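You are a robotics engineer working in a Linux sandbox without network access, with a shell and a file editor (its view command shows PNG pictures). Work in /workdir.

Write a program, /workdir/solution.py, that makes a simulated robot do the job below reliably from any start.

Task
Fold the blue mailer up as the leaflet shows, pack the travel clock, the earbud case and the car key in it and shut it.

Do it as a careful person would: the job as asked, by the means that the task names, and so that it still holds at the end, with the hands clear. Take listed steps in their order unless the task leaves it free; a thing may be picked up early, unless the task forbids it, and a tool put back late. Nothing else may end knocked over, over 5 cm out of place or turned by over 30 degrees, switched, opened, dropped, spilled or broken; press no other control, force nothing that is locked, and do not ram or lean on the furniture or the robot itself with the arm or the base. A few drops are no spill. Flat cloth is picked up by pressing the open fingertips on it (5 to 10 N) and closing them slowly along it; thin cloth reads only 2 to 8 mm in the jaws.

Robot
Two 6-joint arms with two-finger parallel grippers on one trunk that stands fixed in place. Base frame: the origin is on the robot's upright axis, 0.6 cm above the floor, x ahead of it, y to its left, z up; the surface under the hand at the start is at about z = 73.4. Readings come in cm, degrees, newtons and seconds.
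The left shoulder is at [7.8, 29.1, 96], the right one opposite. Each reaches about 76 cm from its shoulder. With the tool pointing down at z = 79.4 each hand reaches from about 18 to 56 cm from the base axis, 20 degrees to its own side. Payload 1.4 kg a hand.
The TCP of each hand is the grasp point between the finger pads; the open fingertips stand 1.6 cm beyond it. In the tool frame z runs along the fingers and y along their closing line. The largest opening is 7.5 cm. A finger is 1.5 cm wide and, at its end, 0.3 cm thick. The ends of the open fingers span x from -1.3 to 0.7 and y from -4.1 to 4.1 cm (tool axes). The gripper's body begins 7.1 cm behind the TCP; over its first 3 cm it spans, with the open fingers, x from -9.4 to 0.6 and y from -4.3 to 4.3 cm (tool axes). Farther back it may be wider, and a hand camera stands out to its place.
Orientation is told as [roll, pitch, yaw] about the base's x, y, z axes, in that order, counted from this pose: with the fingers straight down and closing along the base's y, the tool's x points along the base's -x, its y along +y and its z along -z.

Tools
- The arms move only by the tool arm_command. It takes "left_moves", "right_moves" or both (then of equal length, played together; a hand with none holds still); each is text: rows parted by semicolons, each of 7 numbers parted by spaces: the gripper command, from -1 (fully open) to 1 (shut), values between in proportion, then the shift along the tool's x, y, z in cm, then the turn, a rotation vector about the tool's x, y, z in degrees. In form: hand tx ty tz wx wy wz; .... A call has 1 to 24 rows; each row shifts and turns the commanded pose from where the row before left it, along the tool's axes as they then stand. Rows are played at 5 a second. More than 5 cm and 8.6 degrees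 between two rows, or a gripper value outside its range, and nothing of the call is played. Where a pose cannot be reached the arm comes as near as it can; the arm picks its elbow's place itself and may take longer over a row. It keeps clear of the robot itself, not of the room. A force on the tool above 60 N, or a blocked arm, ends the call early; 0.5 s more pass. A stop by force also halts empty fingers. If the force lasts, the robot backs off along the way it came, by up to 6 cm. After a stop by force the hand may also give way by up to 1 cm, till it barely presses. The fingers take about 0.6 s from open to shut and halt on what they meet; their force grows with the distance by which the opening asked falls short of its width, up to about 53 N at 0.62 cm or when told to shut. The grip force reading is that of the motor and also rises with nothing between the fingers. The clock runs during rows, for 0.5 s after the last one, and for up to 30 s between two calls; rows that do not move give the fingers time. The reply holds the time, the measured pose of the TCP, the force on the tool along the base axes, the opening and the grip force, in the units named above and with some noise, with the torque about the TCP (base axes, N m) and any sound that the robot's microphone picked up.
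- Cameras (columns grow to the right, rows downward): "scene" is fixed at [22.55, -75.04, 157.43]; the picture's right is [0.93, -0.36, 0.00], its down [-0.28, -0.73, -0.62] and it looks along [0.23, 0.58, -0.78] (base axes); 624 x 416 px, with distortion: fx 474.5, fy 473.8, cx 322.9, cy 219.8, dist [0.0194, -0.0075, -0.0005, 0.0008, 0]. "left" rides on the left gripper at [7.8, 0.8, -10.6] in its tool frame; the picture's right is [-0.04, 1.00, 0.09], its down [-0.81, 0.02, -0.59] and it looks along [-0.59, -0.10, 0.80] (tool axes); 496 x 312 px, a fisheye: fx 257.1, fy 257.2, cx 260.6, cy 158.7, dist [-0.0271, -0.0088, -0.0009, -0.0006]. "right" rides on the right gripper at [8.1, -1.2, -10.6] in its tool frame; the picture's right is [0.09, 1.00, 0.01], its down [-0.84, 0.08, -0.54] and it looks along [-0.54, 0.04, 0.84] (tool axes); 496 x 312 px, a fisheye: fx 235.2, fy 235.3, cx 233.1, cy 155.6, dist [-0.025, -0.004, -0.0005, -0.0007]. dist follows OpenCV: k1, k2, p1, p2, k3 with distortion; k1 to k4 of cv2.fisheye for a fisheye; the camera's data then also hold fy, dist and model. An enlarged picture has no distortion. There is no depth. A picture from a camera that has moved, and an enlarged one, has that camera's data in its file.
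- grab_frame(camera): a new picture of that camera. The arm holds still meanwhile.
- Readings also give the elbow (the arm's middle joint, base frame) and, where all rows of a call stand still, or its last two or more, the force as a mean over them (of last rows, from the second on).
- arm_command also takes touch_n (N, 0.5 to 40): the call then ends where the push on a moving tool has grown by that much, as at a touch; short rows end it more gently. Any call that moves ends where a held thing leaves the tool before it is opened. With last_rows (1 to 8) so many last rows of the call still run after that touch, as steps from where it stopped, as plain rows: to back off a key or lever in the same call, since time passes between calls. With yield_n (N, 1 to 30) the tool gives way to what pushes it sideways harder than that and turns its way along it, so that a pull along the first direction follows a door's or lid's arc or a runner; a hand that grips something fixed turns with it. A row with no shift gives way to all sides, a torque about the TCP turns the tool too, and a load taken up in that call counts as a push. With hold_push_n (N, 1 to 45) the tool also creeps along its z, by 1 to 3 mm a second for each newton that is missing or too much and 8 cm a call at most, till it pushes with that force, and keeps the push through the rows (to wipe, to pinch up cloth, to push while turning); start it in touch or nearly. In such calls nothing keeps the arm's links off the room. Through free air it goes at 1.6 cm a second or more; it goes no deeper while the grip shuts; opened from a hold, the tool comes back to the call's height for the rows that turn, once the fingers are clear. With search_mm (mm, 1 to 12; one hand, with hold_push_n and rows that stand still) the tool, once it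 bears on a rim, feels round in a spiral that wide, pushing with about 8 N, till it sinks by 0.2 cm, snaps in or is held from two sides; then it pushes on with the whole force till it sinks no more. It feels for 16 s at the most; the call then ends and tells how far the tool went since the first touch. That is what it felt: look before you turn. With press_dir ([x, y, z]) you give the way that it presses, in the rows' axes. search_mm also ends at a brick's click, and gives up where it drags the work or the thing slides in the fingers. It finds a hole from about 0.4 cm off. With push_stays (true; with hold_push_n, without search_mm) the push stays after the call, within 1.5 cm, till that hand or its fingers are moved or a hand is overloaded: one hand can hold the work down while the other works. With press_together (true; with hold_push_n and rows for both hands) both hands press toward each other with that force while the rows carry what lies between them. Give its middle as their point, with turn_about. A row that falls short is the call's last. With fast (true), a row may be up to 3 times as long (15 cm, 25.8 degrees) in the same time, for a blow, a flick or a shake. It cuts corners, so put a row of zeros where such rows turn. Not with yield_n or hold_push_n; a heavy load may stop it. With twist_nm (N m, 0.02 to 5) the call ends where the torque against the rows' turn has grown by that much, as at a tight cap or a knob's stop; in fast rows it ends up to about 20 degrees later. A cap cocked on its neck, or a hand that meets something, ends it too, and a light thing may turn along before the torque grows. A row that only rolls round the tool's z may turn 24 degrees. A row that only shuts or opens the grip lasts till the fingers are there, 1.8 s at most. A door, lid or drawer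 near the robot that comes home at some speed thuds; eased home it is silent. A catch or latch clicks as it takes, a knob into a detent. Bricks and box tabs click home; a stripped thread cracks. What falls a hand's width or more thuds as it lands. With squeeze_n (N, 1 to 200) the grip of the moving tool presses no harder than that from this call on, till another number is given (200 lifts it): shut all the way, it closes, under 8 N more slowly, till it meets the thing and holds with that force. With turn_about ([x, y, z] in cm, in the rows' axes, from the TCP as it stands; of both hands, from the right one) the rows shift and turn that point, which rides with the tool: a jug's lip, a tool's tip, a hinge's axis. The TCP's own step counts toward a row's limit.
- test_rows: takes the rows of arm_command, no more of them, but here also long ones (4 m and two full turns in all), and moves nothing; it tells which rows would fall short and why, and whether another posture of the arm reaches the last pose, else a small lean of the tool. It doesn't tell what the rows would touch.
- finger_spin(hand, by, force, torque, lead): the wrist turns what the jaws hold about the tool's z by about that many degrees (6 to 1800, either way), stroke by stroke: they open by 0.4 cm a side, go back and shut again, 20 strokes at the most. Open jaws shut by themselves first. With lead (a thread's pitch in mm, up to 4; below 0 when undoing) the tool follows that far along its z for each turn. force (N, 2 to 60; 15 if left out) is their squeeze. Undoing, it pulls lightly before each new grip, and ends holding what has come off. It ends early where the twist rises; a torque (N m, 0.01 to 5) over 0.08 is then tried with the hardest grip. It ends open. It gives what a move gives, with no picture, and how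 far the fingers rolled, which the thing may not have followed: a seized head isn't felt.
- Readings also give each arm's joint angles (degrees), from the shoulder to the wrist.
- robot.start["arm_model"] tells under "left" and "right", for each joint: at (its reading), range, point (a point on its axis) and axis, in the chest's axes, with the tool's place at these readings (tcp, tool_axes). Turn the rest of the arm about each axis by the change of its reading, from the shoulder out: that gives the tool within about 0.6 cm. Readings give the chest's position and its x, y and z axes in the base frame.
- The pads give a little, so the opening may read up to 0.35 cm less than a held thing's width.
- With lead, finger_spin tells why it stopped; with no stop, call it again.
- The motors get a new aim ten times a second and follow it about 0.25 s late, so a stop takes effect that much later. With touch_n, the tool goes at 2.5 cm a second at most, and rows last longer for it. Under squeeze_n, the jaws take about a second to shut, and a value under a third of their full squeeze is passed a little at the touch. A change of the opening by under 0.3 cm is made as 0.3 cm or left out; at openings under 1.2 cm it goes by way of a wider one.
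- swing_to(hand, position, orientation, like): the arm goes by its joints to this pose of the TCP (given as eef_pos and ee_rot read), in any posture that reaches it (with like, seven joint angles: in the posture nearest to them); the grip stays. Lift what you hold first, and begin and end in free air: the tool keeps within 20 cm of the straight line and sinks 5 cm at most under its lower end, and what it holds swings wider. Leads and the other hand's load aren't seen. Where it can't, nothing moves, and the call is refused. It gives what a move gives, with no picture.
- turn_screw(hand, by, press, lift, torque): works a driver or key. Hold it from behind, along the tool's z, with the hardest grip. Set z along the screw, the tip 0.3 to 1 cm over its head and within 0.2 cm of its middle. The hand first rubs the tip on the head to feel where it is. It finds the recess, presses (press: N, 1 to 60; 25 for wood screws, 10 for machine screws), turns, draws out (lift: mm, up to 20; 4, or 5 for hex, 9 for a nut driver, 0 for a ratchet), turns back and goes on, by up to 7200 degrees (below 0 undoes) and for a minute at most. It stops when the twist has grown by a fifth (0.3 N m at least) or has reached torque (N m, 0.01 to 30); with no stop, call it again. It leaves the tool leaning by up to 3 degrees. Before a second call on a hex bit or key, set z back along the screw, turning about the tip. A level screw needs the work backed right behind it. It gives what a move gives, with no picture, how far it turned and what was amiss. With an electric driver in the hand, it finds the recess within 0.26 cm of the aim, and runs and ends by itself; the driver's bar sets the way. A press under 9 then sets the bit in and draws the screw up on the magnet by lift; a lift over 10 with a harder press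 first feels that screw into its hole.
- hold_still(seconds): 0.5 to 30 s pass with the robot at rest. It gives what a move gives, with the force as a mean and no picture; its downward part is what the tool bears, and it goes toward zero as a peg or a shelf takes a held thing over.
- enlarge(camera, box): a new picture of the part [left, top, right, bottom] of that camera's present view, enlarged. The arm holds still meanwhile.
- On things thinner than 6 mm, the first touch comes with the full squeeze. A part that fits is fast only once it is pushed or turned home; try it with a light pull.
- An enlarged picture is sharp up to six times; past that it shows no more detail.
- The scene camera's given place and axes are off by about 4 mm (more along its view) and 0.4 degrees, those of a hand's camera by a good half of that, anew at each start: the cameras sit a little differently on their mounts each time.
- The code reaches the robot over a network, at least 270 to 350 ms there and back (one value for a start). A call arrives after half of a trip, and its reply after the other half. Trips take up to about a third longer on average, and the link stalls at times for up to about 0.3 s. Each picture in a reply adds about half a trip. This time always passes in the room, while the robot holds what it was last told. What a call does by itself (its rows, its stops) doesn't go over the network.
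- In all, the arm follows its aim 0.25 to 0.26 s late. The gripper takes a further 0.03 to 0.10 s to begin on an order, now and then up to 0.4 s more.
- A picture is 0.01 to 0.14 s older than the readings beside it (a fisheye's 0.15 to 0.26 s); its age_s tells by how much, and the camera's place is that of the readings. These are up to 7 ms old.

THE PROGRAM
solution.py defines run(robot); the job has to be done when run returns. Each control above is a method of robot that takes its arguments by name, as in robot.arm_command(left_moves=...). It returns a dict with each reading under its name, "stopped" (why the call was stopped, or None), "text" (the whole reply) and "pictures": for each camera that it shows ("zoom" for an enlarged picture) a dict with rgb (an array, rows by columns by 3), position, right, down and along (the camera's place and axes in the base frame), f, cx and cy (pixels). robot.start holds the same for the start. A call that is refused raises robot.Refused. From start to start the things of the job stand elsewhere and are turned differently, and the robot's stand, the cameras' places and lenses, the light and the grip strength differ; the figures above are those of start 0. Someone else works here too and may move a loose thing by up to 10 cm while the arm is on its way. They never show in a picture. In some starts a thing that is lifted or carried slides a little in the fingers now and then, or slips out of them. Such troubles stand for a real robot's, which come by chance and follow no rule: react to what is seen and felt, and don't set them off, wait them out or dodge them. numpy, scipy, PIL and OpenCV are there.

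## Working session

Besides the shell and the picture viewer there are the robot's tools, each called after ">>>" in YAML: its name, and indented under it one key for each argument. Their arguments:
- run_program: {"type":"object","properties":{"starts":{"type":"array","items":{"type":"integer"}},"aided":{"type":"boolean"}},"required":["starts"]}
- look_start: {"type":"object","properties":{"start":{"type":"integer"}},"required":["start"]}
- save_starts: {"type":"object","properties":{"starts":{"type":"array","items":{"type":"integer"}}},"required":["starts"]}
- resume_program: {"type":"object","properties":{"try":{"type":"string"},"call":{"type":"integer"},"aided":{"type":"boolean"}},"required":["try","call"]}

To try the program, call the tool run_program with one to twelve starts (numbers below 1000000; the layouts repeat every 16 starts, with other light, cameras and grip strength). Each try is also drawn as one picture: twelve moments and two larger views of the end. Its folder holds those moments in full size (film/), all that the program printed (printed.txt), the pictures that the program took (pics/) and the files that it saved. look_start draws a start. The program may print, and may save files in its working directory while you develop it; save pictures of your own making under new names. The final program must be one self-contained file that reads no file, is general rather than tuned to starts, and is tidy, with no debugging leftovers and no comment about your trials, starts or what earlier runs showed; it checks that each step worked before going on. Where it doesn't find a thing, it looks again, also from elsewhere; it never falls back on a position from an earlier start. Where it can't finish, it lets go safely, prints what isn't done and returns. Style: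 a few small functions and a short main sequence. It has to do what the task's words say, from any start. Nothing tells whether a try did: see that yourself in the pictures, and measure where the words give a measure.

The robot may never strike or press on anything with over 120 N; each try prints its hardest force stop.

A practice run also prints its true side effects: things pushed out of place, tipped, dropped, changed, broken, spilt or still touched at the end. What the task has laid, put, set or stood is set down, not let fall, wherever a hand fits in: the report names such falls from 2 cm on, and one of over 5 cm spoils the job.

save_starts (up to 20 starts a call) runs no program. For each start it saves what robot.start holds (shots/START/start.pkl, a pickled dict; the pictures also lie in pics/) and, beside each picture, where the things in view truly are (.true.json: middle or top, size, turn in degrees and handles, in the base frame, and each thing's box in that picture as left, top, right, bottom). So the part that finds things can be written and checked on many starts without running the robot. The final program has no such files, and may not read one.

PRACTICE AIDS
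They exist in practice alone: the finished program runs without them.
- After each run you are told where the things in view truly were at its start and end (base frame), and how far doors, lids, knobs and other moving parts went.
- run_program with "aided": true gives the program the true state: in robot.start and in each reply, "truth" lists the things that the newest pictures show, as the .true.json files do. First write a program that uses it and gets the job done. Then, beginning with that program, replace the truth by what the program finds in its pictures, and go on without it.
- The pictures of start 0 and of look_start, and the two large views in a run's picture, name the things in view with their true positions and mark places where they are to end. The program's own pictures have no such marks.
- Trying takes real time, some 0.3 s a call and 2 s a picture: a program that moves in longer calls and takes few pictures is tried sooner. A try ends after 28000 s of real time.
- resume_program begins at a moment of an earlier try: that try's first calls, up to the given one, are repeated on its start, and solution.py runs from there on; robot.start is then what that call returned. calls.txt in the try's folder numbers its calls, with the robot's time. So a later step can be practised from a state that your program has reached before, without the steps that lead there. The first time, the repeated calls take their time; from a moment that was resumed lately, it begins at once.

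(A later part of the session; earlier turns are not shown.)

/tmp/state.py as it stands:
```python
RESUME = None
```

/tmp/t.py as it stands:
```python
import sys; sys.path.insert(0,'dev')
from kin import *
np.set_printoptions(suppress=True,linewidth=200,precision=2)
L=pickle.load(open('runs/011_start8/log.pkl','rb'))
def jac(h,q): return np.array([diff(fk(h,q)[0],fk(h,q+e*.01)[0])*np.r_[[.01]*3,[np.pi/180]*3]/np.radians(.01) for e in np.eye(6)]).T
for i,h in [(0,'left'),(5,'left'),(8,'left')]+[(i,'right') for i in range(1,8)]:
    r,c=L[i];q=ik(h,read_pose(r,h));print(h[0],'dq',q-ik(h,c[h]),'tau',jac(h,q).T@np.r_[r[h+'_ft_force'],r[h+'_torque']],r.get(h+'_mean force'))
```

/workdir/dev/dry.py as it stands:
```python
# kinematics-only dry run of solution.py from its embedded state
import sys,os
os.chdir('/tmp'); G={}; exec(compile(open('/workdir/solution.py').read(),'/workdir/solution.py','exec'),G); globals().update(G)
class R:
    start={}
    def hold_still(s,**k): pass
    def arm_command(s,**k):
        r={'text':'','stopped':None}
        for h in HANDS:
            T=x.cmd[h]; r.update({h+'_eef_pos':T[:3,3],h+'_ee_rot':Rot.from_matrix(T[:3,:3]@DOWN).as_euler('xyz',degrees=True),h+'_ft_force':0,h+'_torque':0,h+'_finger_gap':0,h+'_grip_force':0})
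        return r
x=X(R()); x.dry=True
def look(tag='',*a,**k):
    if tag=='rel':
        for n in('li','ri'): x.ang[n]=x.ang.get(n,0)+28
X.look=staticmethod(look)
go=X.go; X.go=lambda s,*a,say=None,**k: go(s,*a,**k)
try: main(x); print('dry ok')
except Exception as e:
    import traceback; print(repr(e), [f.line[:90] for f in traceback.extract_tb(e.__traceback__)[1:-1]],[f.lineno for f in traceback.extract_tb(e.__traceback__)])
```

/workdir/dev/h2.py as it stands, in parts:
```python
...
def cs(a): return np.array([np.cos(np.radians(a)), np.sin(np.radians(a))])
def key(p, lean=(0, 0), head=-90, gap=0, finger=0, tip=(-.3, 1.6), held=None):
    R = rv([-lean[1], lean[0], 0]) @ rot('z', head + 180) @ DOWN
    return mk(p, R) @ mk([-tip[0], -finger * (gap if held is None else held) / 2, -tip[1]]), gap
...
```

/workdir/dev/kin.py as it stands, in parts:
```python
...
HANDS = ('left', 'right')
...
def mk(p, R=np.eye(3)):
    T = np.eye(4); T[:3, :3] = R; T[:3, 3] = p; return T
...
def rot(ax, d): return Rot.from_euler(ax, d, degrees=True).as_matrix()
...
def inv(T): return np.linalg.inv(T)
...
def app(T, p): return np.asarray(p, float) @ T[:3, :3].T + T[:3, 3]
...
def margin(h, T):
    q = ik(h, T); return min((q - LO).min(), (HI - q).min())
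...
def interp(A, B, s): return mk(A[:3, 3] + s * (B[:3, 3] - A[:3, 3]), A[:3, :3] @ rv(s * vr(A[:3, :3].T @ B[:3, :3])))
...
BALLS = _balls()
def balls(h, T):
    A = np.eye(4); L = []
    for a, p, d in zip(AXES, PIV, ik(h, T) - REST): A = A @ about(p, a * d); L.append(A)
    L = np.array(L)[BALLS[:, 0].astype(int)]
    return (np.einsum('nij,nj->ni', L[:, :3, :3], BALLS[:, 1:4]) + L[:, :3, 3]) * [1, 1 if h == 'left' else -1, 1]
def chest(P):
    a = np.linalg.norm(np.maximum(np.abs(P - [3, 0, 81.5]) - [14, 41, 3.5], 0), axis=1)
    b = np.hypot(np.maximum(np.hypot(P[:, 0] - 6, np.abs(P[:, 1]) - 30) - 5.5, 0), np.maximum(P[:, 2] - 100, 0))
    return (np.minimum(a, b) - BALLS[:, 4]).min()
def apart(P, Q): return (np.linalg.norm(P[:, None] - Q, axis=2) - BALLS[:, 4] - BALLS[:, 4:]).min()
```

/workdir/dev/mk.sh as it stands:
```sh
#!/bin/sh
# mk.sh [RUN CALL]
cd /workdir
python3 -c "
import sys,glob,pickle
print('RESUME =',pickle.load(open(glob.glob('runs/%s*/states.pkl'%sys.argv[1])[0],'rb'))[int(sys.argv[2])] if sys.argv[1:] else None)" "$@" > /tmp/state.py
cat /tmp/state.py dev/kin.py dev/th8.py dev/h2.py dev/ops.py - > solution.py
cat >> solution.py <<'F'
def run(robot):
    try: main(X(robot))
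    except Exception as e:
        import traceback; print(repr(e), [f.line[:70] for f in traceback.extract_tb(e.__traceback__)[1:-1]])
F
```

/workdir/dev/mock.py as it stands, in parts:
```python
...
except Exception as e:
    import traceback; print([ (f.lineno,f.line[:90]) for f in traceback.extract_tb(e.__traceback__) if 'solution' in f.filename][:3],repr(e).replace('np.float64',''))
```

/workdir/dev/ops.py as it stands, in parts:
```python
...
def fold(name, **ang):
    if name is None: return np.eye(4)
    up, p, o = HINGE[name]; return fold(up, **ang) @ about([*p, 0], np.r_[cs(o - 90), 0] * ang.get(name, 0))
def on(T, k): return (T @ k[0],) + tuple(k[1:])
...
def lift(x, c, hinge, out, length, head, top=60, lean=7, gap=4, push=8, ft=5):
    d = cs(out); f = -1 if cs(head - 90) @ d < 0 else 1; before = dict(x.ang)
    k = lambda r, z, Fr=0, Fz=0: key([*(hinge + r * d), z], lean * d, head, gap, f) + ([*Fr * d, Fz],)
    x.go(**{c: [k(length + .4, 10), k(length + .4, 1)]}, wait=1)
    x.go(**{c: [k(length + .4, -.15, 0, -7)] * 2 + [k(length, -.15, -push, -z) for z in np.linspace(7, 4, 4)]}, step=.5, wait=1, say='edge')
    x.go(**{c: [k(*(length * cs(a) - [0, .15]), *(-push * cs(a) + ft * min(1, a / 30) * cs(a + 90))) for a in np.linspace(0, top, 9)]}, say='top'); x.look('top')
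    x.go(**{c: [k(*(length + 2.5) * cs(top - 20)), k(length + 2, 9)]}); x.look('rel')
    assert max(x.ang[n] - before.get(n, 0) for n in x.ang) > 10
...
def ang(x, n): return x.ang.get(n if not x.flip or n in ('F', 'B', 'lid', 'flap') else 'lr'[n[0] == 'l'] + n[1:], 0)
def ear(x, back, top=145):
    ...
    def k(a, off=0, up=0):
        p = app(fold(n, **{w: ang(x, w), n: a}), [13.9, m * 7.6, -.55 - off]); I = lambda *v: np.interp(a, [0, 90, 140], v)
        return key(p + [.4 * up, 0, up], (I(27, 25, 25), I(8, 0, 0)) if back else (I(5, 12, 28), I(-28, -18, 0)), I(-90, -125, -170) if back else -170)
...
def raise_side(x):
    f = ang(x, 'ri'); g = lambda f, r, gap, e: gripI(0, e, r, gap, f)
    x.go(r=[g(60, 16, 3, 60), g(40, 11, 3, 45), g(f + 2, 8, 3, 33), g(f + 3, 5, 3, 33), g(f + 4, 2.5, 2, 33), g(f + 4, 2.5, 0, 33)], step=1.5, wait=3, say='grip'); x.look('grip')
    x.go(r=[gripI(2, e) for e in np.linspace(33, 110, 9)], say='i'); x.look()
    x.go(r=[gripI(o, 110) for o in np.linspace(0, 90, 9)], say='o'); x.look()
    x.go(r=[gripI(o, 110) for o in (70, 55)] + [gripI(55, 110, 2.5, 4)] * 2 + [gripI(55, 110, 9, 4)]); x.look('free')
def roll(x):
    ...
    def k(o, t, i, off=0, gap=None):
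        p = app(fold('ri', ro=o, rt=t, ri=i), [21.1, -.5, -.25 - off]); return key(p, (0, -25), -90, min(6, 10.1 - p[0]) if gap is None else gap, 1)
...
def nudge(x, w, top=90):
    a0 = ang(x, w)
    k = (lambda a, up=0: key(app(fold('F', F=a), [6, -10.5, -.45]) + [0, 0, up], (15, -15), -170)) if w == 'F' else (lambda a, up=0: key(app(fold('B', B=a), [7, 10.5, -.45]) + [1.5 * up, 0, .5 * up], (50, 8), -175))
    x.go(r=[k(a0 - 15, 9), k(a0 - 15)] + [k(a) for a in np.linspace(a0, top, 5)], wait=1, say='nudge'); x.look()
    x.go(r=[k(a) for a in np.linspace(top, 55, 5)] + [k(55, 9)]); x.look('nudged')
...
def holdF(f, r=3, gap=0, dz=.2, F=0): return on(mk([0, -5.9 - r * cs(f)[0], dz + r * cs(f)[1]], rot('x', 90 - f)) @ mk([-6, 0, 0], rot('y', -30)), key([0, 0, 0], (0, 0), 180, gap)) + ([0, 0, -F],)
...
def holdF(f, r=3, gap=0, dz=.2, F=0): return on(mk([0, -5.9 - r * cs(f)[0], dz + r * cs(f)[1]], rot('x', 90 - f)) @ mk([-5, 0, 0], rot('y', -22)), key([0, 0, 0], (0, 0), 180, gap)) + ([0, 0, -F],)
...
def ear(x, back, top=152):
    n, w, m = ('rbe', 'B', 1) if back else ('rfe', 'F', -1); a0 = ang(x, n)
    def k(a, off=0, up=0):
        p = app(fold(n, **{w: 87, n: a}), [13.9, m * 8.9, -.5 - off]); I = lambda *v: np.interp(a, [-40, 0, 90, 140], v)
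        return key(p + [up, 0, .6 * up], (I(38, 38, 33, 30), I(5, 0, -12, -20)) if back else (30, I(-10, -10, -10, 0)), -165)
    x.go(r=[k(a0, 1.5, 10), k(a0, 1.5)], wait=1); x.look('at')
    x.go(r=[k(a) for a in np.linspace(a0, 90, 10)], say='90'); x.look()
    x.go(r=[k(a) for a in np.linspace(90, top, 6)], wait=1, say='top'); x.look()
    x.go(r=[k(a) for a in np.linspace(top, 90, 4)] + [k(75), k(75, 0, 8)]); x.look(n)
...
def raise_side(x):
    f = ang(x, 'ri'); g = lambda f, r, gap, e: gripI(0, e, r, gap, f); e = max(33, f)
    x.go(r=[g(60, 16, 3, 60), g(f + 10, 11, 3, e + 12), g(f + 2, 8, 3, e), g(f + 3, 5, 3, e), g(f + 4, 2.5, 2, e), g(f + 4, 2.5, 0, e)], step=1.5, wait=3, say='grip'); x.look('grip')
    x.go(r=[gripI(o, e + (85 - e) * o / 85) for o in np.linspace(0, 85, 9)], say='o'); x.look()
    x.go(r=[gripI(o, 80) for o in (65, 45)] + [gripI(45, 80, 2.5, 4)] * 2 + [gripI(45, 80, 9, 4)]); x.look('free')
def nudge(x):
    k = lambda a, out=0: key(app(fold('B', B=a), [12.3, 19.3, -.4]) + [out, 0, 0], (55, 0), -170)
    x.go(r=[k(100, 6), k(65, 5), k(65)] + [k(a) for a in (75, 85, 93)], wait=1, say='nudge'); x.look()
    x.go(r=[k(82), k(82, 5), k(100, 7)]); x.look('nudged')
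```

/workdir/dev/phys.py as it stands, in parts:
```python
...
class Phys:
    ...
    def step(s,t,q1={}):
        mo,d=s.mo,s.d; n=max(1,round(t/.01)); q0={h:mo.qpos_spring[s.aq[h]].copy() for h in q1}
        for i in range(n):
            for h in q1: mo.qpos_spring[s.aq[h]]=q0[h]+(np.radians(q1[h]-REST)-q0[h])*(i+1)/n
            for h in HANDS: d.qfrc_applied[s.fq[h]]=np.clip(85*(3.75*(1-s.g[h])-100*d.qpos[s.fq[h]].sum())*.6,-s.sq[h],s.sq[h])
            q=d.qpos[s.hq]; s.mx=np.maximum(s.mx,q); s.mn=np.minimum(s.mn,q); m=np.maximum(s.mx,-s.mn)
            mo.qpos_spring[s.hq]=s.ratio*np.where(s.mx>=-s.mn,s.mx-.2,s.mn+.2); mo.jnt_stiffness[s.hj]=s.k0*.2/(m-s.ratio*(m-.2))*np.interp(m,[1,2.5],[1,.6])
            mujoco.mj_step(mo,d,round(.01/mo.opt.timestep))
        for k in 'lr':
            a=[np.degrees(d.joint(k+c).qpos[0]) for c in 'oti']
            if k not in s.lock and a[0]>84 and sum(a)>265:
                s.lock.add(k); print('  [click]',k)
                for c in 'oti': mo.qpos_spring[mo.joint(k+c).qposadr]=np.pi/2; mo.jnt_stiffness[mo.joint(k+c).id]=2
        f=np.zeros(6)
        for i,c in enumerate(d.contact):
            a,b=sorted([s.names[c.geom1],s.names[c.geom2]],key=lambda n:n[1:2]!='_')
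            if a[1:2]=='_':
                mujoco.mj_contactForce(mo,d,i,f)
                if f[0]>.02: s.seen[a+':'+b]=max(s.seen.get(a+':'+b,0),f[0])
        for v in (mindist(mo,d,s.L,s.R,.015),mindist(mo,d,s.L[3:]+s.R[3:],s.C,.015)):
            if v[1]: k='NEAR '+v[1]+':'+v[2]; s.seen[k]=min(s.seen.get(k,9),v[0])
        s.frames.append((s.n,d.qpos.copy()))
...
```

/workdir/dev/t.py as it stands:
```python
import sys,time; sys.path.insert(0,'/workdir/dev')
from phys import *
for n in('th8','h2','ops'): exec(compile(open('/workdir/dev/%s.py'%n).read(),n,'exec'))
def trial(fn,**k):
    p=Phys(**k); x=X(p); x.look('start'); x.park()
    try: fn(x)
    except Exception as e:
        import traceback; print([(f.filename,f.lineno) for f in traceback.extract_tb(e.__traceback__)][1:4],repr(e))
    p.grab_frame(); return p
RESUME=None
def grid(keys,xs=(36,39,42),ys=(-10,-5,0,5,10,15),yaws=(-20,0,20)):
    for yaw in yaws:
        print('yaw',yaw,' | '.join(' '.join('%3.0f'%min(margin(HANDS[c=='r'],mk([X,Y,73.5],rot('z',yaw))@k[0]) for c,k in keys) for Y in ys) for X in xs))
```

```bash
cd /workdir/dev; cat >> ops.py <<'E'
def holdF2(f, r=3, gap=0, dz=0, F=0): return on(mk([0, -5.9 - r * cs(f)[0], dz + r * cs(f)[1]], rot('x', 90 - f)) @ mk([-6, 0, 0], rot('y', -36)), key([0, 0, 0], (0, 0), 180, gap)) + ([0, 0, -F],)
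E
sed -i 's/x.go(r=\[k(a0, 1.5, 10), k(a0, 1.5)\], wait=1)/x.go(r=[on(mk([0, 2.3 * m, 0]), k(a0, 0, up)) for up in (10, 0)], wait=1)/' ops.py
sed -i 's/np.clip(85\*(3.75\*(1-s.g\[h\])-100\*d.qpos\[s.fq\[h\]\].sum())\*.6,/np.clip(85*(3.75*(1-s.g[h])-100*d.qpos[s.fq[h]].sum()-.7*(s.g[h]>.999))*.6,/' phys.py
cat > /tmp/m.py <<'E'
def main(x):
    if x.real: x.go(l=[holdF(a) for a in (70, 55)] + [holdF(55, 3, 4)] * 3 + [holdF(55, 9, 4)]); x.look()
    f = x.ang['F'] + 2; x.go(l=[holdF2(f, 10, 4), holdF2(f, 3, 4), holdF2(f)], wait=3)
    x.go(l=[holdF2(a, F=3) for a in np.linspace(f, 89, 5)], wait=1, say='hold'); x.look()
    ear(x, 1); ear(x, 0); raise_side(x); nudge(x); x.go(l=holdF2(93, F=6)); roll(x)
E
python3 - <<'E' | grep -v tip | sed 's/l_fing[-+][01]:F=[0-9.]*//g'
from t import *; exec(open('/tmp/m.py').read())
p=trial(main,xy=(39,0),yaw=-90,ang=dict(F=52,flap=5,B=92,lbe=-37,rbe=-37,ri=58))
E
./mk.sh 042 70 < /tmp/m.py; python3 dry.py
```

```text
LOOK start [39. -0.] 73.5 -90.0 tilt 0 B=92 F=52 flap=5 lbe=-37 rbe=-37 ri=58 #2
   CLEAR chest 1.3 arms 25.4
    [f39] NEAR l_fing-2:chest=1.0   l_fing+0:lfe=4.0 l_fing+1:lfe=3.8   l_fing-0:lfe=3.5 l_fing-1:lfe=3.9
LOOK  [39.82 -1.05] 73.91 -89.9 tilt 2 B=94 F=86 lo=2 #6
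    [f56]   l_fing+0:lfe=4.5 l_fing+1:lfe=4.7   l_fing-0:lfe=4.5 l_fing-1:lfe=4.7
LOOK at [39.11 -0.98] 73.8 -90.2 tilt 2 B=96 F=88 #8
    [f68]   l_fing+0:lfe=4.8 l_fing+1:lfe=4.4   l_fing-0:lfe=2.5 l_fing-1:lfe=3.9 l_j5:flap=1.1 r_fing-0:rbe=17.4 r_fing-2:ri=3.5 r_fing-1:ri=3.7
LOOK  [36.31  0.48] 73.51 -89.6 tilt 0 F=95 lid=-4 lo=-0 rbe=-10 ri=60 #10
    [f77] l_j5:flap=6.0   l_fing+0:lfe=3.1 l_fing+1:lfe=4.4   l_fing-0:lfe=5.7 l_fing-1:lfe=12.3 r_fing-0:rbe=26.5 r_fing-1:ri=8.4 r_plate:rw=28.6
LOOK  [34.28  1.93] 73.51 -85.6 tilt 0 B=103 F=102 flap=3 lid=-26 rbe=-55 ri=61 rw=-2 #12
    [f87] l_j5:flap=4.6   l_fing+0:lfe=6.1 l_fing+1:lfe=6.1   l_fing-0:lfe=7.1 l_fing-1:lfe=6.4 r_plate:rw=25.3 r_fing-0:rbe=17.6
LOOK rbe [35.7   0.61] 73.88 -86.4 tilt 2 B=94 F=98 flap=5 lid=-22 lo=2 rbe=-35 rw=0 #14
    [f97]   l_fing+0:lfe=3.2 l_fing+1:lfe=3.6   l_fing-0:lfe=5.2 l_fing-1:lfe=5.3
LOOK at [36.91  0.02] 73.9 -87.5 tilt 2 F=95 ri=60 #16
    [f109]   l_fing+0:lfe=6.2 l_fing+1:lfe=7.5   l_fing-0:lfe=6.4 l_fing-1:lfe=6.9 r_fing+2:ri=4.2 r_fing+1:ri=0.5 r_fing+0:rfe=0.3
LOOK  [41.08  0.67] 73.58 -85.3 tilt 0 F=86 lo=0 rfe=2 ri=91 ro=-1 rt=4 #18
    [f118]     l_fing-0:lfe=6.1 l_fing-1:lfe=8.9 r_fing+0:rfe=4.5 r_fing+1:ri=1.7 r_fing+2:ri=12.5 r_fing+1:rfe=18.7 l_fing+0:lfe=2.6 l_fing+1:lfe=2.3
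LOOK  [43.96  2.5 ] 73.73 -80.1 tilt 1 B=90 F=83 rbe=-36 rfe=8 ri=99 ro=1 rt=5 #20
    [f129]     l_fing-0:lfe=8.3 l_fing-1:lfe=13.1 r_fing+1:rfe=15.3 r_fing+2:ri=11.2 l_fing+1:lfe=8.5
LOOK rfe [39.87 -0.51] 73.74 -88.8 tilt 2 F=86 rbe=-39 rfe=27 ri=56 rt=-0 #22
    [f156]   l_fing+1:lfe=3.1   l_fing-1:lfe=3.9 r_fing+0:ri=7.2 r_fing+1:ri=7.6 r_fing-0:ri=8.6 r_fing-1:ri=6.2
LOOK grip [39.45 -0.5 ] 73.7 -89.4 tilt 2 B=89 rbe=-38 #25
    [f166]   l_fing+1:lfe=3.6   l_fing-1:lfe=4.0 r_fing+0:ri=13.2 r_fing+1:ri=13.1 r_fing-0:ri=16.6 r_fing-1:ri=15.2
LOOK  [39.   -2.16] 76.35 -90.6 tilt 10 F=89 li=2 lo=2 lt=3 ri=64 ro=4 rt=25 #27
    [f175]   l_fing+1:lfe=3.5   l_fing-1:lfe=3.2 r_fing+0:ri=9.2 r_fing+1:ri=8.0 r_fing-0:ri=11.1 r_fing-1:ri=6.8
LOOK free [39.23 -1.07] 74.66 -90.8 tilt 5 B=91 F=88 li=1 lt=2 ri=61 ro=-0 rt=8 #29
    [f198]   l_fing+1:lfe=3.8   l_fing-1:lfe=3.9 r_fing-0:rw=0.7
LOOK  [39.13 -0.69] 74.31 -90.3 tilt 4 B=105 lid=-20 ri=60 #31
    [f204]   l_fing+1:lfe=3.5   l_fing-1:lfe=3.6
LOOK nudged [39.2  -0.72] 74.29 -90.4 tilt 3 B=94 lid=-22 rfe=26 #33
    [f223]   l_fing+1:lfe=3.8   l_fing-1:lfe=3.4 r_fing+1:ri=1.1
LOOK at [39.56 -0.87] 73.81 -90.1 tilt 2 B=92 F=92 li=-0 lt=0 ri=62 #36
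    [f231]   l_fing+1:lfe=3.1   l_fing-1:lfe=3.6 r_fing+1:ri=0.9
LOOK  [39.58 -0.88] 73.81 -90.1 tilt 2 rt=8 #38
    [f237]   l_fing+1:lfe=3.2   l_fing-1:lfe=3.3
LOOK  [39.53 -0.91] 73.8 -90.2 tilt 2 ri=61 #40
    [f247]   l_fing+1:lfe=3.1   l_fing-1:lfe=3.0
LOOK  [39.47 -0.93] 73.78 -90.3 tilt 2  #42
    [f252]   l_fing+1:lfe=3.2   l_fing-1:lfe=3.0
LOOK  [39.44 -0.94] 73.77 -90.3 tilt 2 rbe=-37 ri=60 #44
dry ok
```

```bash
cd /workdir/dev; cat > opt.py <<'E'
from t import *
import itertools
def _pts(poly,d=.8):
    poly=np.array(poly,float); P=[a+(b-a)*s for a,b in zip(poly,np.roll(poly,-1,0)) for s in np.arange(0,1,.5/max(.5,np.linalg.norm(b-a)))]
    lo,hi=poly.min(0),poly.max(0)
    P+=[(u,v) for u in np.arange(lo[0],hi[0],d) for v in np.arange(lo[1],hi[1],d) if cv2.pointPolygonTest(poly.astype('f4'),(u,v),True)>.3]
    return np.c_[P,np.zeros(len(P))]
PP={p[0]:_pts(p[4]) for p in PAN}
def cloud(ang): return np.vstack([app(fold(None if n=='base' else n,**ang),P) for n,P in PP.items()])
from scipy.spatial import ConvexHull
FH=[ConvexHull(np.array(V,float)).equations for V in FING]
def tooldist(P,gap):
    Q=P.copy(); Q[:,1]=np.abs(Q[:,1])-gap/2
    d=np.min([(Q@E[:,:3].T+E[:,3]).max(1) for E in FH],0)
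    return np.minimum(d,(np.abs(P-[-4.4,0,-7.6])-[5,4.3,1]).max(1))
def score(c,k,C,M,p,other=None,detail=False,near=2.):
    h=HANDS[c=='r']; W=M@k[0]; m=margin(h,W)
    if m<4 and not detail: return -9
    r=np.linalg.norm(C-p,axis=1); n=(r>near)&(r<17); d=tooldist(app(inv(k[0]),C[n]),k[1])-.15
    b=balls(h,W); bb=app(inv(M),b)
    v=dict(tool=(d/np.clip(r[n]/8,0,1)).min(),body=(np.linalg.norm(C[::2,None]-bb[8:14],axis=2)-BALLS[8:14,4]).min(),table=min(app(k[0],[(x,y,z) for x,z in((-9.4,-5.1),(-9.4,-8.6),(.6,-6.6),(9.5,-12)) for y in(-4.3,4.3)])[:,2].min(),(bb[8:,2]-BALLS[8:,4]).min()),margin=(m-4)/6,chest=chest(b)-1)
    if other is not None: v['arms']=apart(b,balls(HANDS[c!='r'],M@other[0]))-1
    return {a:round(b,1) for a,b in v.items()} if detail else min(v.values())
def best(c,frames,M,other=None,LU=range(-10,71,10),LV=range(-50,41,10),HD=range(-270,-29,20),cap=2.,w=.006,**kk):
    G=np.array(list(itertools.product(LU,LV,HD)),float); S=[]
    for p,ang in frames:
        C=cloud(ang); S.append(np.minimum(cap,[score(c,key(p,g[:2],g[2],**kk),C,M,p,other) for g in G]))
    D=np.linalg.norm((G[:,None]-G)*[1,1,.5],axis=2); D=w*D+1e3*(D>35); V=S[0]; back=[]
    for s in S[1:]: A=V[None]-D; back.append(A.argmax(1)); V=A.max(1)+s
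    i=[V.argmax()]
    for b in back[::-1]: i.append(b[i[-1]])
    for (p,ang),j in zip(frames,i[::-1]): print(np.round(p,1),G[j],score(c,key(p,G[j,:2],G[j,2],**kk),cloud(ang),M,p,other,True))
E
cat > /tmp/o.py <<'E'
from opt import *
M=mk([39,0,73.5],rot('z',-90))
for n,w,m,A,base in(('rbe','B',1,(-37,0,45,90,120,150),{}),('rfe','F',-1,(0,45,90,120,150),{'rbe':80})):
    fr=[]
    for a in A:
        an=dict(F=88,B=90,ri=30,**base); an[n]=a; fr.append((app(fold(n,**an),[13.9,m*8.9,-.6]),an))
    best('r',fr,M,holdF2(88))
E
time python3 /tmp/o.py | sed 's/np.float64//g'
```

```text
Traceback (most recent call last):
  File "/tmp/o.py", line 1, in <module>
    from opt import *
ModuleNotFoundError: No module named 'opt'

real	0m0.047s
user	0m0.037s
sys	0m0.001s
```

```bash
cd /workdir/dev; sed -i "s/return {a:round(b,1) for a,b in v.items()} if detail/return ' '.join('%s %.1f'%kv for kv in v.items()) if detail/" opt.py; time python3 - < /tmp/o.py
```

```text
[12.6  9.   3. ] [ 70.  10. -70.] tool 0.8 body 3.6 table 1.6 margin 2.4 chest 21.9 arms 21.0
[13.9  6.5  3. ] [ 70.  10. -70.] tool 1.7 body 4.7 table 1.6 margin 2.5 chest 19.4 arms 20.5
[13.   3.2  3. ] [ 50. -10. -90.] tool 1.1 body 4.9 table 4.7 margin 5.9 chest 11.9 arms 18.1
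[10.1  1.5  3. ] [  40.  -40. -110.] tool 1.9 body 4.7 table 3.8 margin 3.9 chest 5.8 arms 13.6
[7.8 1.8 3. ] [ 20. -50. -90.] tool 1.2 body 4.0 table 2.2 margin 4.1 chest 5.5 arms 7.4
[6.  3.2 3. ] [ 20. -50. -90.] tool 1.1 body 2.7 table 2.2 margin 5.0 chest 6.9 arms 5.9
[13.9 -6.6  3. ] [  10.  -30. -170.] tool 1.7 body 8.6 table 5.8 margin 1.4 chest 4.1 arms 9.7
[13.  -3.3  3.1] [  30.  -20. -130.] tool 2.5 body 6.8 table 5.4 margin 4.7 chest 4.6 arms 15.6
[10.1 -1.6  3.2] [  30.  -20. -130.] tool 1.7 body 5.5 table 5.5 margin 5.6 chest 6.3 arms 12.5
[ 7.8 -1.9  3.1] [  30.    0. -170.] tool 1.5 body 1.3 table 4.1 margin 2.5 chest 14.5 arms 8.1
[ 6.  -3.3  3.1] [  40.   10. -170.] tool 1.2 body 0.7 table 1.9 margin 2.9 chest 14.5 arms 9.0
real	0m7.478s
user	0m7.576s
sys	0m0.100s
```

```bash
cd /workdir/dev; cat >> ops.py <<'E'
EARS = {1: [(-37, 62, 10, -70), (0, 62, 5, -75), (45, 50, -10, -90), (90, 38, -35, -105), (130, 25, -45, -95)], 0: [(0, 15, -28, -160), (45, 30, -20, -130), (90, 30, -15, -135), (120, 30, 0, -165), (150, 35, 3, -170)]}
def ear(x, back, top=152):
    n, w, m = ('rbe', 'B', 1) if back else ('rfe', 'F', -1); a0 = ang(x, n); E = np.array(EARS[back])
    def k(a, off=0, up=0):
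        p = app(fold(n, **{w: 87, n: a}), [13.9, m * 8.9, -.5 - off]); lu, lv, hd = [np.interp(a, E[:, 0], c) for c in E.T[1:]]
        return key(p + [up, 0, .6 * up], (lu, lv), hd)
    x.go(r=[k(a0, 1.5, 10), k(a0, 1.5)], wait=1); x.look('at')
    x.go(r=[k(a) for a in np.linspace(a0, 90, 10)], say='90'); x.look()
    x.go(r=[k(a) for a in np.linspace(90, top, 6)], wait=1, say='top'); x.look()
    x.go(r=[k(a) for a in np.linspace(top, 90, 4)] + [k(75), k(75, 0, 8)]); x.look(n)
E
cat > /tmp/m.py <<'E'
def main(x):
    x.go(l=[holdF(a) for a in (70, 55)] + [holdF(55, 3, 4)] * 3 + [holdF(55, 9, 4), key([-26, 0, 14], (-30, 0), -90)]); x.flip = False; x.look()
    f = 52; x.go(l=[holdF2(f, 10, 4), holdF2(f, 3, 4), holdF2(f)], wait=3)
    x.go(l=[holdF2(a, F=3) for a in np.linspace(f, 89, 5)], wait=1, say='hold'); x.look()
    ear(x, 1); ear(x, 0); x.go(l=holdF2(89, F=15), say='down'); x.look()
    lift(x, 'r', np.array([16.82, -1.5]), 0, 6.14, -90, top=65, push=9, ft=3)
    raise_side(x); nudge(x); x.go(l=holdF2(93, F=6)); roll(x)
E
./mk.sh 042 70 < /tmp/m.py; python3 dry.py
```

```text
   CLEAR chest 1.1 arms 30.7
   CLEAR chest 1.4 arms 28.3
   margin right -22.8 (4, [-7.0, 90.0, 10.0, 111.0, 34.0, -42.0]) 9
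Exception('unreachable') ["ear(x, 1); ear(x, 0); x.go(l=holdF2(89, F=15), say='down'); x.look()", "x.go(r=[k(a0, 1.5, 10), k(a0, 1.5)], wait=1); x.look('at')", 'go=X.go; X.go=lambda s,*a,say=None,**k: go(s,*a,**k)', 'R = {h: s.rows(h, p if isinstance(p, list) else [p], step, turn, s.M if M is None else M) '] [18, 351, 343, 17, 140, 136]
```

>>> resume_program:
  try: "042_start8"
  call: 70
  aided: true

```text
start 8: the program ran to its end; ended at 142 s after 1 calls; force stops 0; side effects: none; picture: runs/043_start8/film.png
truly, at the start (base frame, cm): blue mailer middle [40.1, 9.6, 73.5], turned -112.0 degrees; travel clock middle [52.6, 41.3, 74.2], turned -87.0 degrees; blue mailer inside top [40.5, 9.4, 73.7], turned -112.0 degrees; earbud case middle [25.8, 42.6, 74.5], turned -94.0 degrees; car key middle [44.0, -30.2, 74.2], turned -148.0 degrees; blue mailer left front ear middle [36.5, 24.2, 73.5], turned to -0.0 degrees (shut 90.0, open 0.0); blue mailer left wall top middle [46.4, 24.8, 73.5], turned to 0.0 degrees (shut 90.0, open 0.0); blue mailer left inner wall middle [47.7, 28.0, 73.5], turned to 0.0 degrees (shut 90.0, open 0.0); blue mailer left outer wall middle [45.1, 21.6, 73.5], turned to -0.0 degrees (shut 90.0, open 0.0); blue mailer front wall middle [31.8, 13.0, 73.5], turned to 0.0 degrees (shut 90.0, open 0.0); blue mailer left back ear middle [53.0, 17.4, 73.5], turned to 0.0 degrees (shut 90.0, open 0.0); blue mailer right inner wall middle [32.6, -8.9, 73.5], turned to 0.0 degrees (shut 90.0, open 0.0); blue mailer right front ear middle [27.3, 1.7, 73.5], turned to -0.0 degrees (shut 90.0, open 0.0); blue mailer back wall middle [48.5, 6.1, 73.5], turned to -0.0 degrees (shut 90.0, open 0.0); blue mailer right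 wall top middle [33.9, -5.7, 73.5], turned to 0.0 degrees (shut 90.0, open 0.0); blue mailer right outer wall middle [35.2, -2.5, 73.5], turned to -0.0 degrees (shut 90.0, open 0.0)
truly, at the end (base frame, cm): blue mailer middle [38.0, 1.1, 73.5], turned 169.0 degrees; travel clock middle [52.6, 41.3, 74.2], turned -87.0 degrees; blue mailer inside top [38.0, 0.7, 73.7], turned 169.0 degrees; earbud case middle [25.8, 42.6, 74.5], turned -94.0 degrees; car key middle [44.0, -30.2, 74.2], turned -148.0 degrees; blue mailer front wall middle [39.6, 9.7, 74.8], turned to 25.1 degrees (shut 90.0, open 0.0); blue mailer right front ear middle [27.7, 11.8, 74.8], turned to 0.0 degrees (shut 90.0, open 0.0); blue mailer left front ear middle [51.5, 7.4, 74.8], turned to 0.0 degrees (shut 90.0, open 0.0); blue mailer right outer wall middle [25.3, 3.5, 73.5], turned to 0.0 degrees (shut 90.0, open 0.0); blue mailer right wall top middle [21.8, 4.2, 73.5], turned to -0.0 degrees (shut 90.0, open 0.0); blue mailer lid middle [37.1, -3.8, 85.5], turned to 0.6 degrees (shut 90.0, open 0.0); blue mailer back wall middle [37.0, -4.5, 76.7], turned to 93.7 degrees (shut 90.0, open 0.0); blue mailer right back ear middle [25.3, -3.9, 76.6], turned to -36.7 degrees (shut 90.0, open 0.0); blue mailer left outer wall middle [50.8, -1.3, 73.5], turned to 0.0 degrees (shut 90.0, open 0.0); blue mailer right lid wing middle [26.3, -1.8, 85.6], turned to 0.1 degrees (shut 90.0, open 0.0); blue mailer right inner wall middle [18.5, 4.8, 73.5], turned to -0.0 degrees (shut 90.0, open 0.0)
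truly, parts that move: blue mailer left front ear turns from 90 (shut) to 0 (open) degrees: -0 at the start, -0 to -0 on the way, 0 at the end; blue mailer left wall top turns from 90 (shut) to 0 (open) degrees: 0 at the start, 0 to 1.3 on the way, 1.3 at the end; blue mailer left inner wall turns from 90 (shut) to 0 (open) degrees: 0 at the start, 0 to 61.3 on the way, 61.3 at the end; blue mailer left outer wall turns from 90 (shut) to 0 (open) degrees: -0 at the start, -0 to 1 on the way, 0 at the end; blue mailer front wall turns from 90 (shut) to 0 (open) degrees: 0 at the start, 0 to 55.5 on the way, 25.1 at the end; blue mailer left back ear turns from 90 (shut) to 0 (open) degrees: 0 at the start, -73.6 to 1 on the way, -36.7 at the end; blue mailer right inner wall turns from 90 (shut) to 0 (open) degrees: 0 at the start, 0 to 0 on the way, -0 at the end; blue mailer right front ear turns from 90 (shut) to 0 (open) degrees: -0 at the start, -0 to -0 on the way, 0 at the end
   !! None ["right hand out of reach, approached as far as the arm can: row 19 (row 19: the arm would meet the robot's body; short by 0.3 cm and 1.0 degrees)"]
Exception('short') ['x.go(l=[holdF(a) for a in (70, 55)] + [holdF(55, 3, 4)] * 3 + [holdF(5']
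```

```bash
cd /workdir/dev; python3 - <<'E'
import pickle
f='../runs/042_start8/states.pkl'; S=pickle.load(open(f,'rb')); N={}
for k,v in S.items():
    d=pickle.loads(v); d['n']=k+17; N[k+17]=pickle.dumps(d)
pickle.dump(N,open(f,'wb'))
E
cat >> ops.py <<'E'
def holdF2(f, r=3, gap=0, dz=0, F=0, e=None): return on(mk([0, -5.9 - r * cs(f)[0], dz + r * cs(f)[1]], rot('x', 90 - (e or f))) @ mk([-6, 0, 0], rot('y', -36)), key([0, 0, 0], (0, 0), 180, gap)) + ([0, 0, -F],)
EARS[1][:2] = [(-37, 60, 4, -70), (0, 60, 2, -75)]
E
sed -i 's/x.go(r=\[k(a0, 1.5, 10), k(a0, 1.5)\]/x.go(r=[k(a0, 1.5, 6), k(a0, 1.5)]/' ops.py
sed -i 's/x.go(l=\[holdF2(f, 10, 4), holdF2(f, 3, 4), holdF2(f)\]/x.go(l=[holdF2(f+3, 9, 4, e=65), holdF2(f, 3, 4, e=62), holdF2(f, e=62)]/; s/np.linspace(f, 89, 5)/np.linspace(62, 89, 5)/' /tmp/m.py
./mk.sh 042 87 < /tmp/m.py; python3 dry.py
```

```text
dry ok
```

>>> resume_program:
  try: "042_start8"
  call: 87
  aided: true

```text
start 8: the program ran to its end; ended at 267 s after 50 calls; force stops 0; side effects: lp box front is still touched; lp box right front ear is still touched; picture: runs/044_start8/film.png
truly, at the start (base frame, cm): blue mailer middle [40.1, 9.6, 73.5], turned -112.0 degrees; travel clock middle [52.6, 41.3, 74.2], turned -87.0 degrees; blue mailer inside top [40.5, 9.4, 73.7], turned -112.0 degrees; earbud case middle [25.8, 42.6, 74.5], turned -94.0 degrees; car key middle [44.0, -30.2, 74.2], turned -148.0 degrees; blue mailer left front ear middle [36.5, 24.2, 73.5], turned to -0.0 degrees (shut 90.0, open 0.0); blue mailer left wall top middle [46.4, 24.8, 73.5], turned to 0.0 degrees (shut 90.0, open 0.0); blue mailer left inner wall middle [47.7, 28.0, 73.5], turned to 0.0 degrees (shut 90.0, open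 0.0); blue mailer left outer wall middle [45.1, 21.6, 73.5], turned to -0.0 degrees (shut 90.0, open 0.0); blue mailer front wall middle [31.8, 13.0, 73.5], turned to 0.0 degrees (shut 90.0, open 0.0); blue mailer left back ear middle [53.0, 17.4, 73.5], turned to 0.0 degrees (shut 90.0, open 0.0); blue mailer right inner wall middle [32.6, -8.9, 73.5], turned to 0.0 degrees (shut 90.0, open 0.0); blue mailer right front ear middle [27.3, 1.7, 73.5], turned to -0.0 degrees (shut 90.0, open 0.0); blue mailer back wall middle [48.5, 6.1, 73.5], turned to -0.0 degrees (shut 90.0, open 0.0); blue mailer right wall top middle [33.9, -5.7, 73.5], turned to 0.0 degrees (shut 90.0, open 0.0); blue mailer right outer wall middle [35.2, -2.5, 73.5], turned to -0.0 degrees (shut 90.0, open 0.0)
truly, at the end (base frame, cm): blue mailer middle [39.9, -0.2, 73.5], turned -90.0 degrees; travel clock middle [52.6, 41.3, 74.2], turned -87.0 degrees; earbud case middle [25.8, 42.6, 74.5], turned -94.0 degrees; car key middle [44.0, -30.2, 74.2], turned -148.0 degrees; blue mailer right front ear middle [36.6, -10.1, 76.4], turned to 80.6 degrees (shut 90.0, open 0.0); blue mailer right back ear middle [43.2, -10.4, 76.5], turned to 76.4 degrees (shut 90.0, open 0.0); blue mailer left front ear middle [34.2, 11.9, 76.5], turned to 0.0 degrees (shut 90.0, open 0.0); blue mailer right outer wall middle [39.8, -13.2, 73.5], turned to 0.5 degrees (shut 90.0, open 0.0); blue mailer front wall middle [34.1, -0.2, 76.6], turned to 92.3 degrees (shut 90.0, open 0.0); blue mailer right wall top middle [39.8, -16.7, 73.6], turned to 1.2 degrees (shut 90.0, open 0.0); blue mailer left outer wall middle [40.0, 12.8, 73.5], turned to 0.4 degrees (shut 90.0, open 0.0); blue mailer right lid wing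 middle [45.5, -11.3, 85.6], turned to 1.3 degrees (shut 90.0, open 0.0); blue mailer back wall middle [45.8, -0.3, 76.7], turned to 90.4 degrees (shut 90.0, open 0.0); blue mailer right inner wall middle [39.8, -19.9, 74.9], turned to 23.0 degrees (shut 90.0, open 0.0); blue mailer left wall top middle [40.0, 16.3, 73.6], turned to 1.2 degrees (shut 90.0, open 0.0); blue mailer left inner wall middle [40.0, 18.0, 76.3], turned to 61.0 degrees (shut 90.0, open 0.0)
truly, parts that move: blue mailer left front ear turns from 90 (shut) to 0 (open) degrees: -0 at the start, -0 to -0 on the way, 0 at the end; blue mailer left wall top turns from 90 (shut) to 0 (open) degrees: 0 at the start, 0 to 1.3 on the way, 1.2 at the end; blue mailer left inner wall turns from 90 (shut) to 0 (open) degrees: 0 at the start, 0 to 61.2 on the way, 61 at the end; blue mailer left outer wall turns from 90 (shut) to 0 (open) degrees: -0 at the start, -0 to 0.7 on the way, 0.4 at the end; blue mailer front wall turns from 90 (shut) to 0 (open) degrees: 0 at the start, 0 to 97.9 on the way, 92.3 at the end; blue mailer left back ear turns from 90 (shut) to 0 (open) degrees: 0 at the start, -36.7 to 0 on the way, -36.7 at the end; blue mailer right inner wall turns from 90 (shut) to 0 (open) degrees: 0 at the start, 0 to 50.6 on the way, 23 at the end; blue mailer right front ear turns from 90 (shut) to 0 (open) degrees: -0 at the start, -0 to 150.8 on the way, 80.6 at the end
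 0 B=81 rbe=144 #98
LOOK rbe [39.8 -0.2] 73.5 -91.1 tilt 0 rbe=76 #100
LOOK at [39.8 -0.2] 73.5 -91.1 tilt 0  #102
   90 r tip [10.37 -1.89  3.03] lag [-0.3 -0.4 -0.2 -0.9  0.4  0.1] F [-1.5, -1.7, 0.1] T [-0.03, 0.0, -0.01] gap 0.0 39.0
LOOK  [39.87 -0.2 ] 73.5 -90.9 tilt 0 rfe=86 #104
   top r tip [ 6.11 -3.37  2.98] lag [ 0.1 -0.3 -0.1 -1.  -0.6 -0.1] F [0.4, -0.5, 0.3] T [-0.01, -0.02, 0.0] gap 0.0 39.1
LOOK  [39.9  -0.18] 73.5 -90.6 tilt 0 rfe=151 #106
LOOK rfe [39.9  -0.19] 73.5 -90.7 tilt 0 rfe=80 #108
   down l tip [-6.46 -6.5   2.86] lag [ 1.9 -2.5  1.9 -8.4 -4.  -1.8] F [-0.4, 1.6, 25.5] T [0.1, -0.03, -0.08] gap 0.22 50.9
LOOK  [39.9  -0.19] 73.5 -90.7 tilt 0  #110
   edge r tip [20.37 -1.03  0.14] lag [-0.3 -2.5 -0.1 -7.  -0.1  1.6] F [2.1, -6.6, 5.8] T [-0.27, 0.02, 0.08] gap 4.06 3.5
   top r tip [17.48 -1.04  5.51] lag [-0.5 -2.3  0.1 -6.1  0.7  1.6] F [-0.9, -6.4, 7.4] T [-0.27, -0.01, 0.11] gap 4.06 3.1
LOOK top [39.9  -0.19] 73.5 -90.7 tilt 0 ri=51 rt=10 #114
LOOK rel [39.9 -0.2] 73.5 -90.7 tilt 0 ri=22 rt=-0 #116
   grip r tip [18.88 -1.58  1.44] lag [-0.1  0.2  0.3  0.4  0.  -0.1] F [-0.4, -0.9, 1.2] T [0.03, 0.14, -0.01] gap 0.22 50.8
LOOK grip [39.82 -0.2 ] 73.5 -90.9 tilt 0 ri=29 rt=4 #118
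   o r tip [11.67 -1.48  9.55] lag [-0.  -1.   0.1 -2.8 -0.3  0.4] F [-1.2, -5.3, 4.9] T [-0.11, 0.17, -0.03] gap 0.22 51.0
LOOK  [39.87 -0.2 ] 73.5 -90.9 tilt 0 rbe=86 rfe=88 ri=15 ro=74 rt=-0 #120
LOOK free [39.9  -0.21] 73.5 -90.4 tilt 0 rbe=76 rfe=84 ri=23 ro=35 rt=1 #122
   nudge r tip [12.36  5.66 13.16] lag [ 0.1 -0.1 -0.2 -0.4 -0.3 -0.1] F [0.7, -0.1, -1.6] T [0.01, -0.03, 0.01] gap 0.0 39.5
LOOK  [39.9  -0.24] 73.5 -90.5 tilt 0 lid=3 rbe=85 ro=29 rw=5 #124
LOOK nudged [39.91 -0.23] 73.5 -90.4 tilt 0 B=90 rw=1 #126
LOOK at [39.9  -0.24] 73.5 -90.5 tilt 0 F=92 rfe=81 ro=2 #129
   180 r tip [ 8.5  -0.82  7.3 ] lag [-0.3  0.   0.1 -0.   0.2  0.2] F [1.3, 0.7, 0.9] T [-0.01, 0.03, -0.01] gap 5.98 0.1
LOOK  [39.9  -0.24] 73.5 -90.5 tilt 0 lid=1 rbe=76 #131
   225 r tip [ 7.69 -0.04  4.43] lag [ 0.4  0.4  0.4  0.8 -1.2 -0.1] F [-0.2, 1.5, 1.9] T [-0.04, 0.02, 0.02] gap 3.97 0.0
LOOK  [39.9  -0.24] 73.5 -90.5 tilt 0 ro=1 #133
   268 r tip [8.45 0.47 2.84] lag [ 0.9  0.9  0.5  2.2 -1.8 -0.3] F [-0.4, 2.3, 3.2] T [-0.05, 0.06, 0.01] gap 1.28 0.0
LOOK  [39.9  -0.24] 73.5 -90.5 tilt 0  #135
   shut r tip [8.85 0.11 2.56] lag [ 0.6  0.6  0.3  1.2 -1.1 -0.4] F [0.1, 0.4, 2.3] T [-0.04, 0.06, 0.0] gap 0.0 39.2
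LOOK  [39.9  -0.24] 73.5 -90.5 tilt 0  #137
```

```bash
cd /workdir/dev; head -12 ../runs/044_start8/printed.txt | cut -c1-130; cat >> ops.py <<'E'
def nudge(x):
    k = lambda a, out=0: key(app(fold('B', B=a), [12.3, 19.3, -.4]) + [out, 0, 0], (45, -8), -90)
    x.go(r=[k(100, 6), k(68, 5), k(68)] + [k(a) for a in (75, 85, 91)], wait=1, say='nudge'); x.look()
    x.go(r=[k(82), k(82, 5), k(100, 7), key([22, 0, 17], (15, -20), -90)]); x.look('nudged')
E
cat > /tmp/m.py <<'E'
def main(x):
    nudge(x); x.go(l=holdF2(91, F=5)); roll(x)
E
./mk.sh 044 122 < /tmp/m.py; python3 dry.py
```

```text
LOOK  [39.63 -0.23] 73.5 -91.5 tilt 0  #89
   hold l tip [-6.17 -5.74  3.29] lag [ 0.7 -0.4  0.7 -2.6 -0.8  0.3] F [-2.6, 1.7, 14.4] T [0.47, -0.03, 0.02] gap 0.22 51.0
LOOK  [39.8  -0.23] 73.5 -91.2 tilt 0 B=85 F=89 #92
LOOK at [39.8 -0.2] 73.5 -91.1 tilt 0 B=86 rbe=-34 #94
   90 r tip [10.11  1.77  3.07] lag [ 0.1 -0.1 -0.1 -0.4 -0.1  0.1] F [1.8, -0.3, -0.8] T [0.04, 0.02, 0.04] gap 0.0 39.2
LOOK  [39.72 -0.24] 73.5 -91.4 tilt 0 B=91 rbe=87 #96
   top r tip [5.79 3.39 2.99] lag [-0.2  0.  -0.1 -0.2  0.2 -0. ] F [-1.0, -1.5, 0.1] T [0.01, 0.0, 0.0] gap 0.0 38.7
LOOK  [39.8 -0.2] 73.5 -91.1 tilt 0 B=81 rbe=144 #98
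LOOK rbe [39.8 -0.2] 73.5 -91.1 tilt 0 rbe=76 #100
LOOK at [39.8 -0.2] 73.5 -91.1 tilt 0  #102
   90 r tip [10.37 -1.89  3.03] lag [-0.3 -0.4 -0.2 -0.9  0.4  0.1] F [-1.5, -1.7, 0.1] T [-0.03, 0.0, -0.01] gap 0.0 39.0
LOOK  [39.87 -0.2 ] 73.5 -90.9 tilt 0 rfe=86 #104
dry ok
```

>>> resume_program:
  try: "044_start8"
  call: 122
  aided: true

```text
start 8: the program ran to its end; ended at 264 s after 15 calls; force stops 0; side effects: lp box front is still touched; lp box right front ear is still touched; picture: runs/045_start8/film.png
truly, at the start (base frame, cm): blue mailer middle [40.1, 9.6, 73.5], turned -112.0 degrees; travel clock middle [52.6, 41.3, 74.2], turned -87.0 degrees; blue mailer inside top [40.5, 9.4, 73.7], turned -112.0 degrees; earbud case middle [25.8, 42.6, 74.5], turned -94.0 degrees; car key middle [44.0, -30.2, 74.2], turned -148.0 degrees; blue mailer left front ear middle [36.5, 24.2, 73.5], turned to -0.0 degrees (shut 90.0, open 0.0); blue mailer left wall top middle [46.4, 24.8, 73.5], turned to 0.0 degrees (shut 90.0, open 0.0); blue mailer left inner wall middle [47.7, 28.0, 73.5], turned to 0.0 degrees (shut 90.0, open 0.0); blue mailer left outer wall middle [45.1, 21.6, 73.5], turned to -0.0 degrees (shut 90.0, open 0.0); blue mailer front wall middle [31.8, 13.0, 73.5], turned to 0.0 degrees (shut 90.0, open 0.0); blue mailer left back ear middle [53.0, 17.4, 73.5], turned to 0.0 degrees (shut 90.0, open 0.0); blue mailer right inner wall middle [32.6, -8.9, 73.5], turned to 0.0 degrees (shut 90.0, open 0.0); blue mailer right front ear middle [27.3, 1.7, 73.5], turned to -0.0 degrees (shut 90.0, open 0.0); blue mailer back wall middle [48.5, 6.1, 73.5], turned to -0.0 degrees (shut 90.0, open 0.0); blue mailer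 right wall top middle [33.9, -5.7, 73.5], turned to 0.0 degrees (shut 90.0, open 0.0); blue mailer right outer wall middle [35.2, -2.5, 73.5], turned to -0.0 degrees (shut 90.0, open 0.0)
truly, at the end (base frame, cm): blue mailer middle [39.9, -0.2, 73.5], turned -90.0 degrees; travel clock middle [52.6, 41.3, 74.2], turned -87.0 degrees; blue mailer inside top [40.3, -0.2, 73.7], turned -90.0 degrees; earbud case middle [25.8, 42.6, 74.5], turned -94.0 degrees; car key middle [44.0, -30.2, 74.2], turned -148.0 degrees; blue mailer right front ear middle [36.6, -10.0, 76.5], turned to 82.8 degrees (shut 90.0, open 0.0); blue mailer right back ear middle [43.2, -10.2, 76.5], turned to 80.2 degrees (shut 90.0, open 0.0); blue mailer left front ear middle [34.1, 11.9, 76.5], turned to 0.0 degrees (shut 90.0, open 0.0); blue mailer right outer wall middle [39.8, -13.1, 74.5], turned to 19.1 degrees (shut 90.0, open 0.0); blue mailer front wall middle [34.0, -0.2, 76.6], turned to 90.5 degrees (shut 90.0, open 0.0); blue mailer right wall top middle [39.8, -16.3, 75.7], turned to 1.3 degrees (shut 90.0, open 0.0); blue mailer left outer wall middle [40.0, 12.8, 73.5], turned to 0.4 degrees (shut 90.0, open 0.0); blue mailer right inner wall middle [39.7, -18.9, 78.0], turned to 23.2 degrees (shut 90.0, open 0.0); blue mailer back wall middle [45.8, -0.3, 76.7], turned to 89.5 degrees (shut 90.0, open 0.0); blue mailer right lid wing middle [45.6, -11.3, 85.6], turned to 1.3 degrees (shut 90.0, open 0.0); blue mailer left wall top middle [40.0, 16.3, 73.6], turned to 1.2 degrees (shut 90.0, open 0.0)
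truly, parts that move: blue mailer left front ear turns from 90 (shut) to 0 (open) degrees: -0 at the start, -0 to -0 on the way, 0 at the end; blue mailer left wall top turns from 90 (shut) to 0 (open) degrees: 0 at the start, 0 to 1.2 on the way, 1.2 at the end; blue mailer left inner wall turns from 90 (shut) to 0 (open) degrees: 0 at the start, 0 to 61.1 on the way, 61 at the end; blue mailer left outer wall turns from 90 (shut) to 0 (open) degrees: -0 at the start, -0 to 0.4 on the way, 0.4 at the end; blue mailer front wall turns from 90 (shut) to 0 (open) degrees: 0 at the start, 0 to 90.5 on the way, 90.5 at the end; blue mailer left back ear turns from 90 (shut) to 0 (open) degrees: 0 at the start, -36.7 to 0 on the way, -36.7 at the end; blue mailer right inner wall turns from 90 (shut) to 0 (open) degrees: 0 at the start, 0 to 50.6 on the way, 23.2 at the end; blue mailer right front ear turns from 90 (shut) to 0 (open) degrees: -0 at the start, -0 to 150.8 on the way, 82.8 at the end
   nudge r tip [12.17  6.33 13.32] lag [ 0.3  0.1 -0.1  0.3 -0.7  0.1] F [3.3, -1.0, -1.9] T [0.04, 0.0, 0.04] gap 0.0 34.9
LOOK  [39.91 -0.22] 73.5 -90.3 tilt 0 lid=3 rbe=84 rw=5 #124
LOOK nudged [39.91 -0.23] 73.5 -90.4 tilt 0 B=90 lid=1 rw=1 #126
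LOOK at [39.9  -0.24] 73.5 -90.5 tilt 0 F=90 rfe=82 ro=18 #129
   180 r tip [ 8.45 -0.7   7.2 ] lag [-0.2  0.1 -0.  -0.2  0.4 -0. ] F [-0.7, -0.7, 0.4] T [0.01, 0.04, 0.02] gap 6.05 0.2
LOOK  [39.9  -0.24] 73.5 -90.5 tilt 0 rbe=81 ro=19 #131
   225 r tip [7.61 0.13 4.35] lag [ 0.6  0.5  0.4  0.8 -1.3 -0.2] F [0.7, 1.9, 3.4] T [-0.12, -0.04, -0.02] gap 3.9 0.0
LOOK  [39.9  -0.24] 73.5 -90.5 tilt 0  #133
   268 r tip [8.15 0.41 2.72] lag [ 0.9  1.2  0.4  2.7 -1.7 -0.1] F [0.6, 4.4, 4.8] T [-0.13, 0.02, -0.08] gap 1.31 0.0
LOOK  [39.9  -0.24] 73.5 -90.5 tilt 0 rbe=80 #135
   shut r tip [8.62 0.14 2.51] lag [ 0.6  0.8  0.2  1.9 -1.4 -0.4] F [1.2, 2.5, 2.4] T [-0.06, 0.01, -0.06] gap 0.0 39.0
LOOK  [39.9  -0.24] 73.5 -90.5 tilt 0  #137
```

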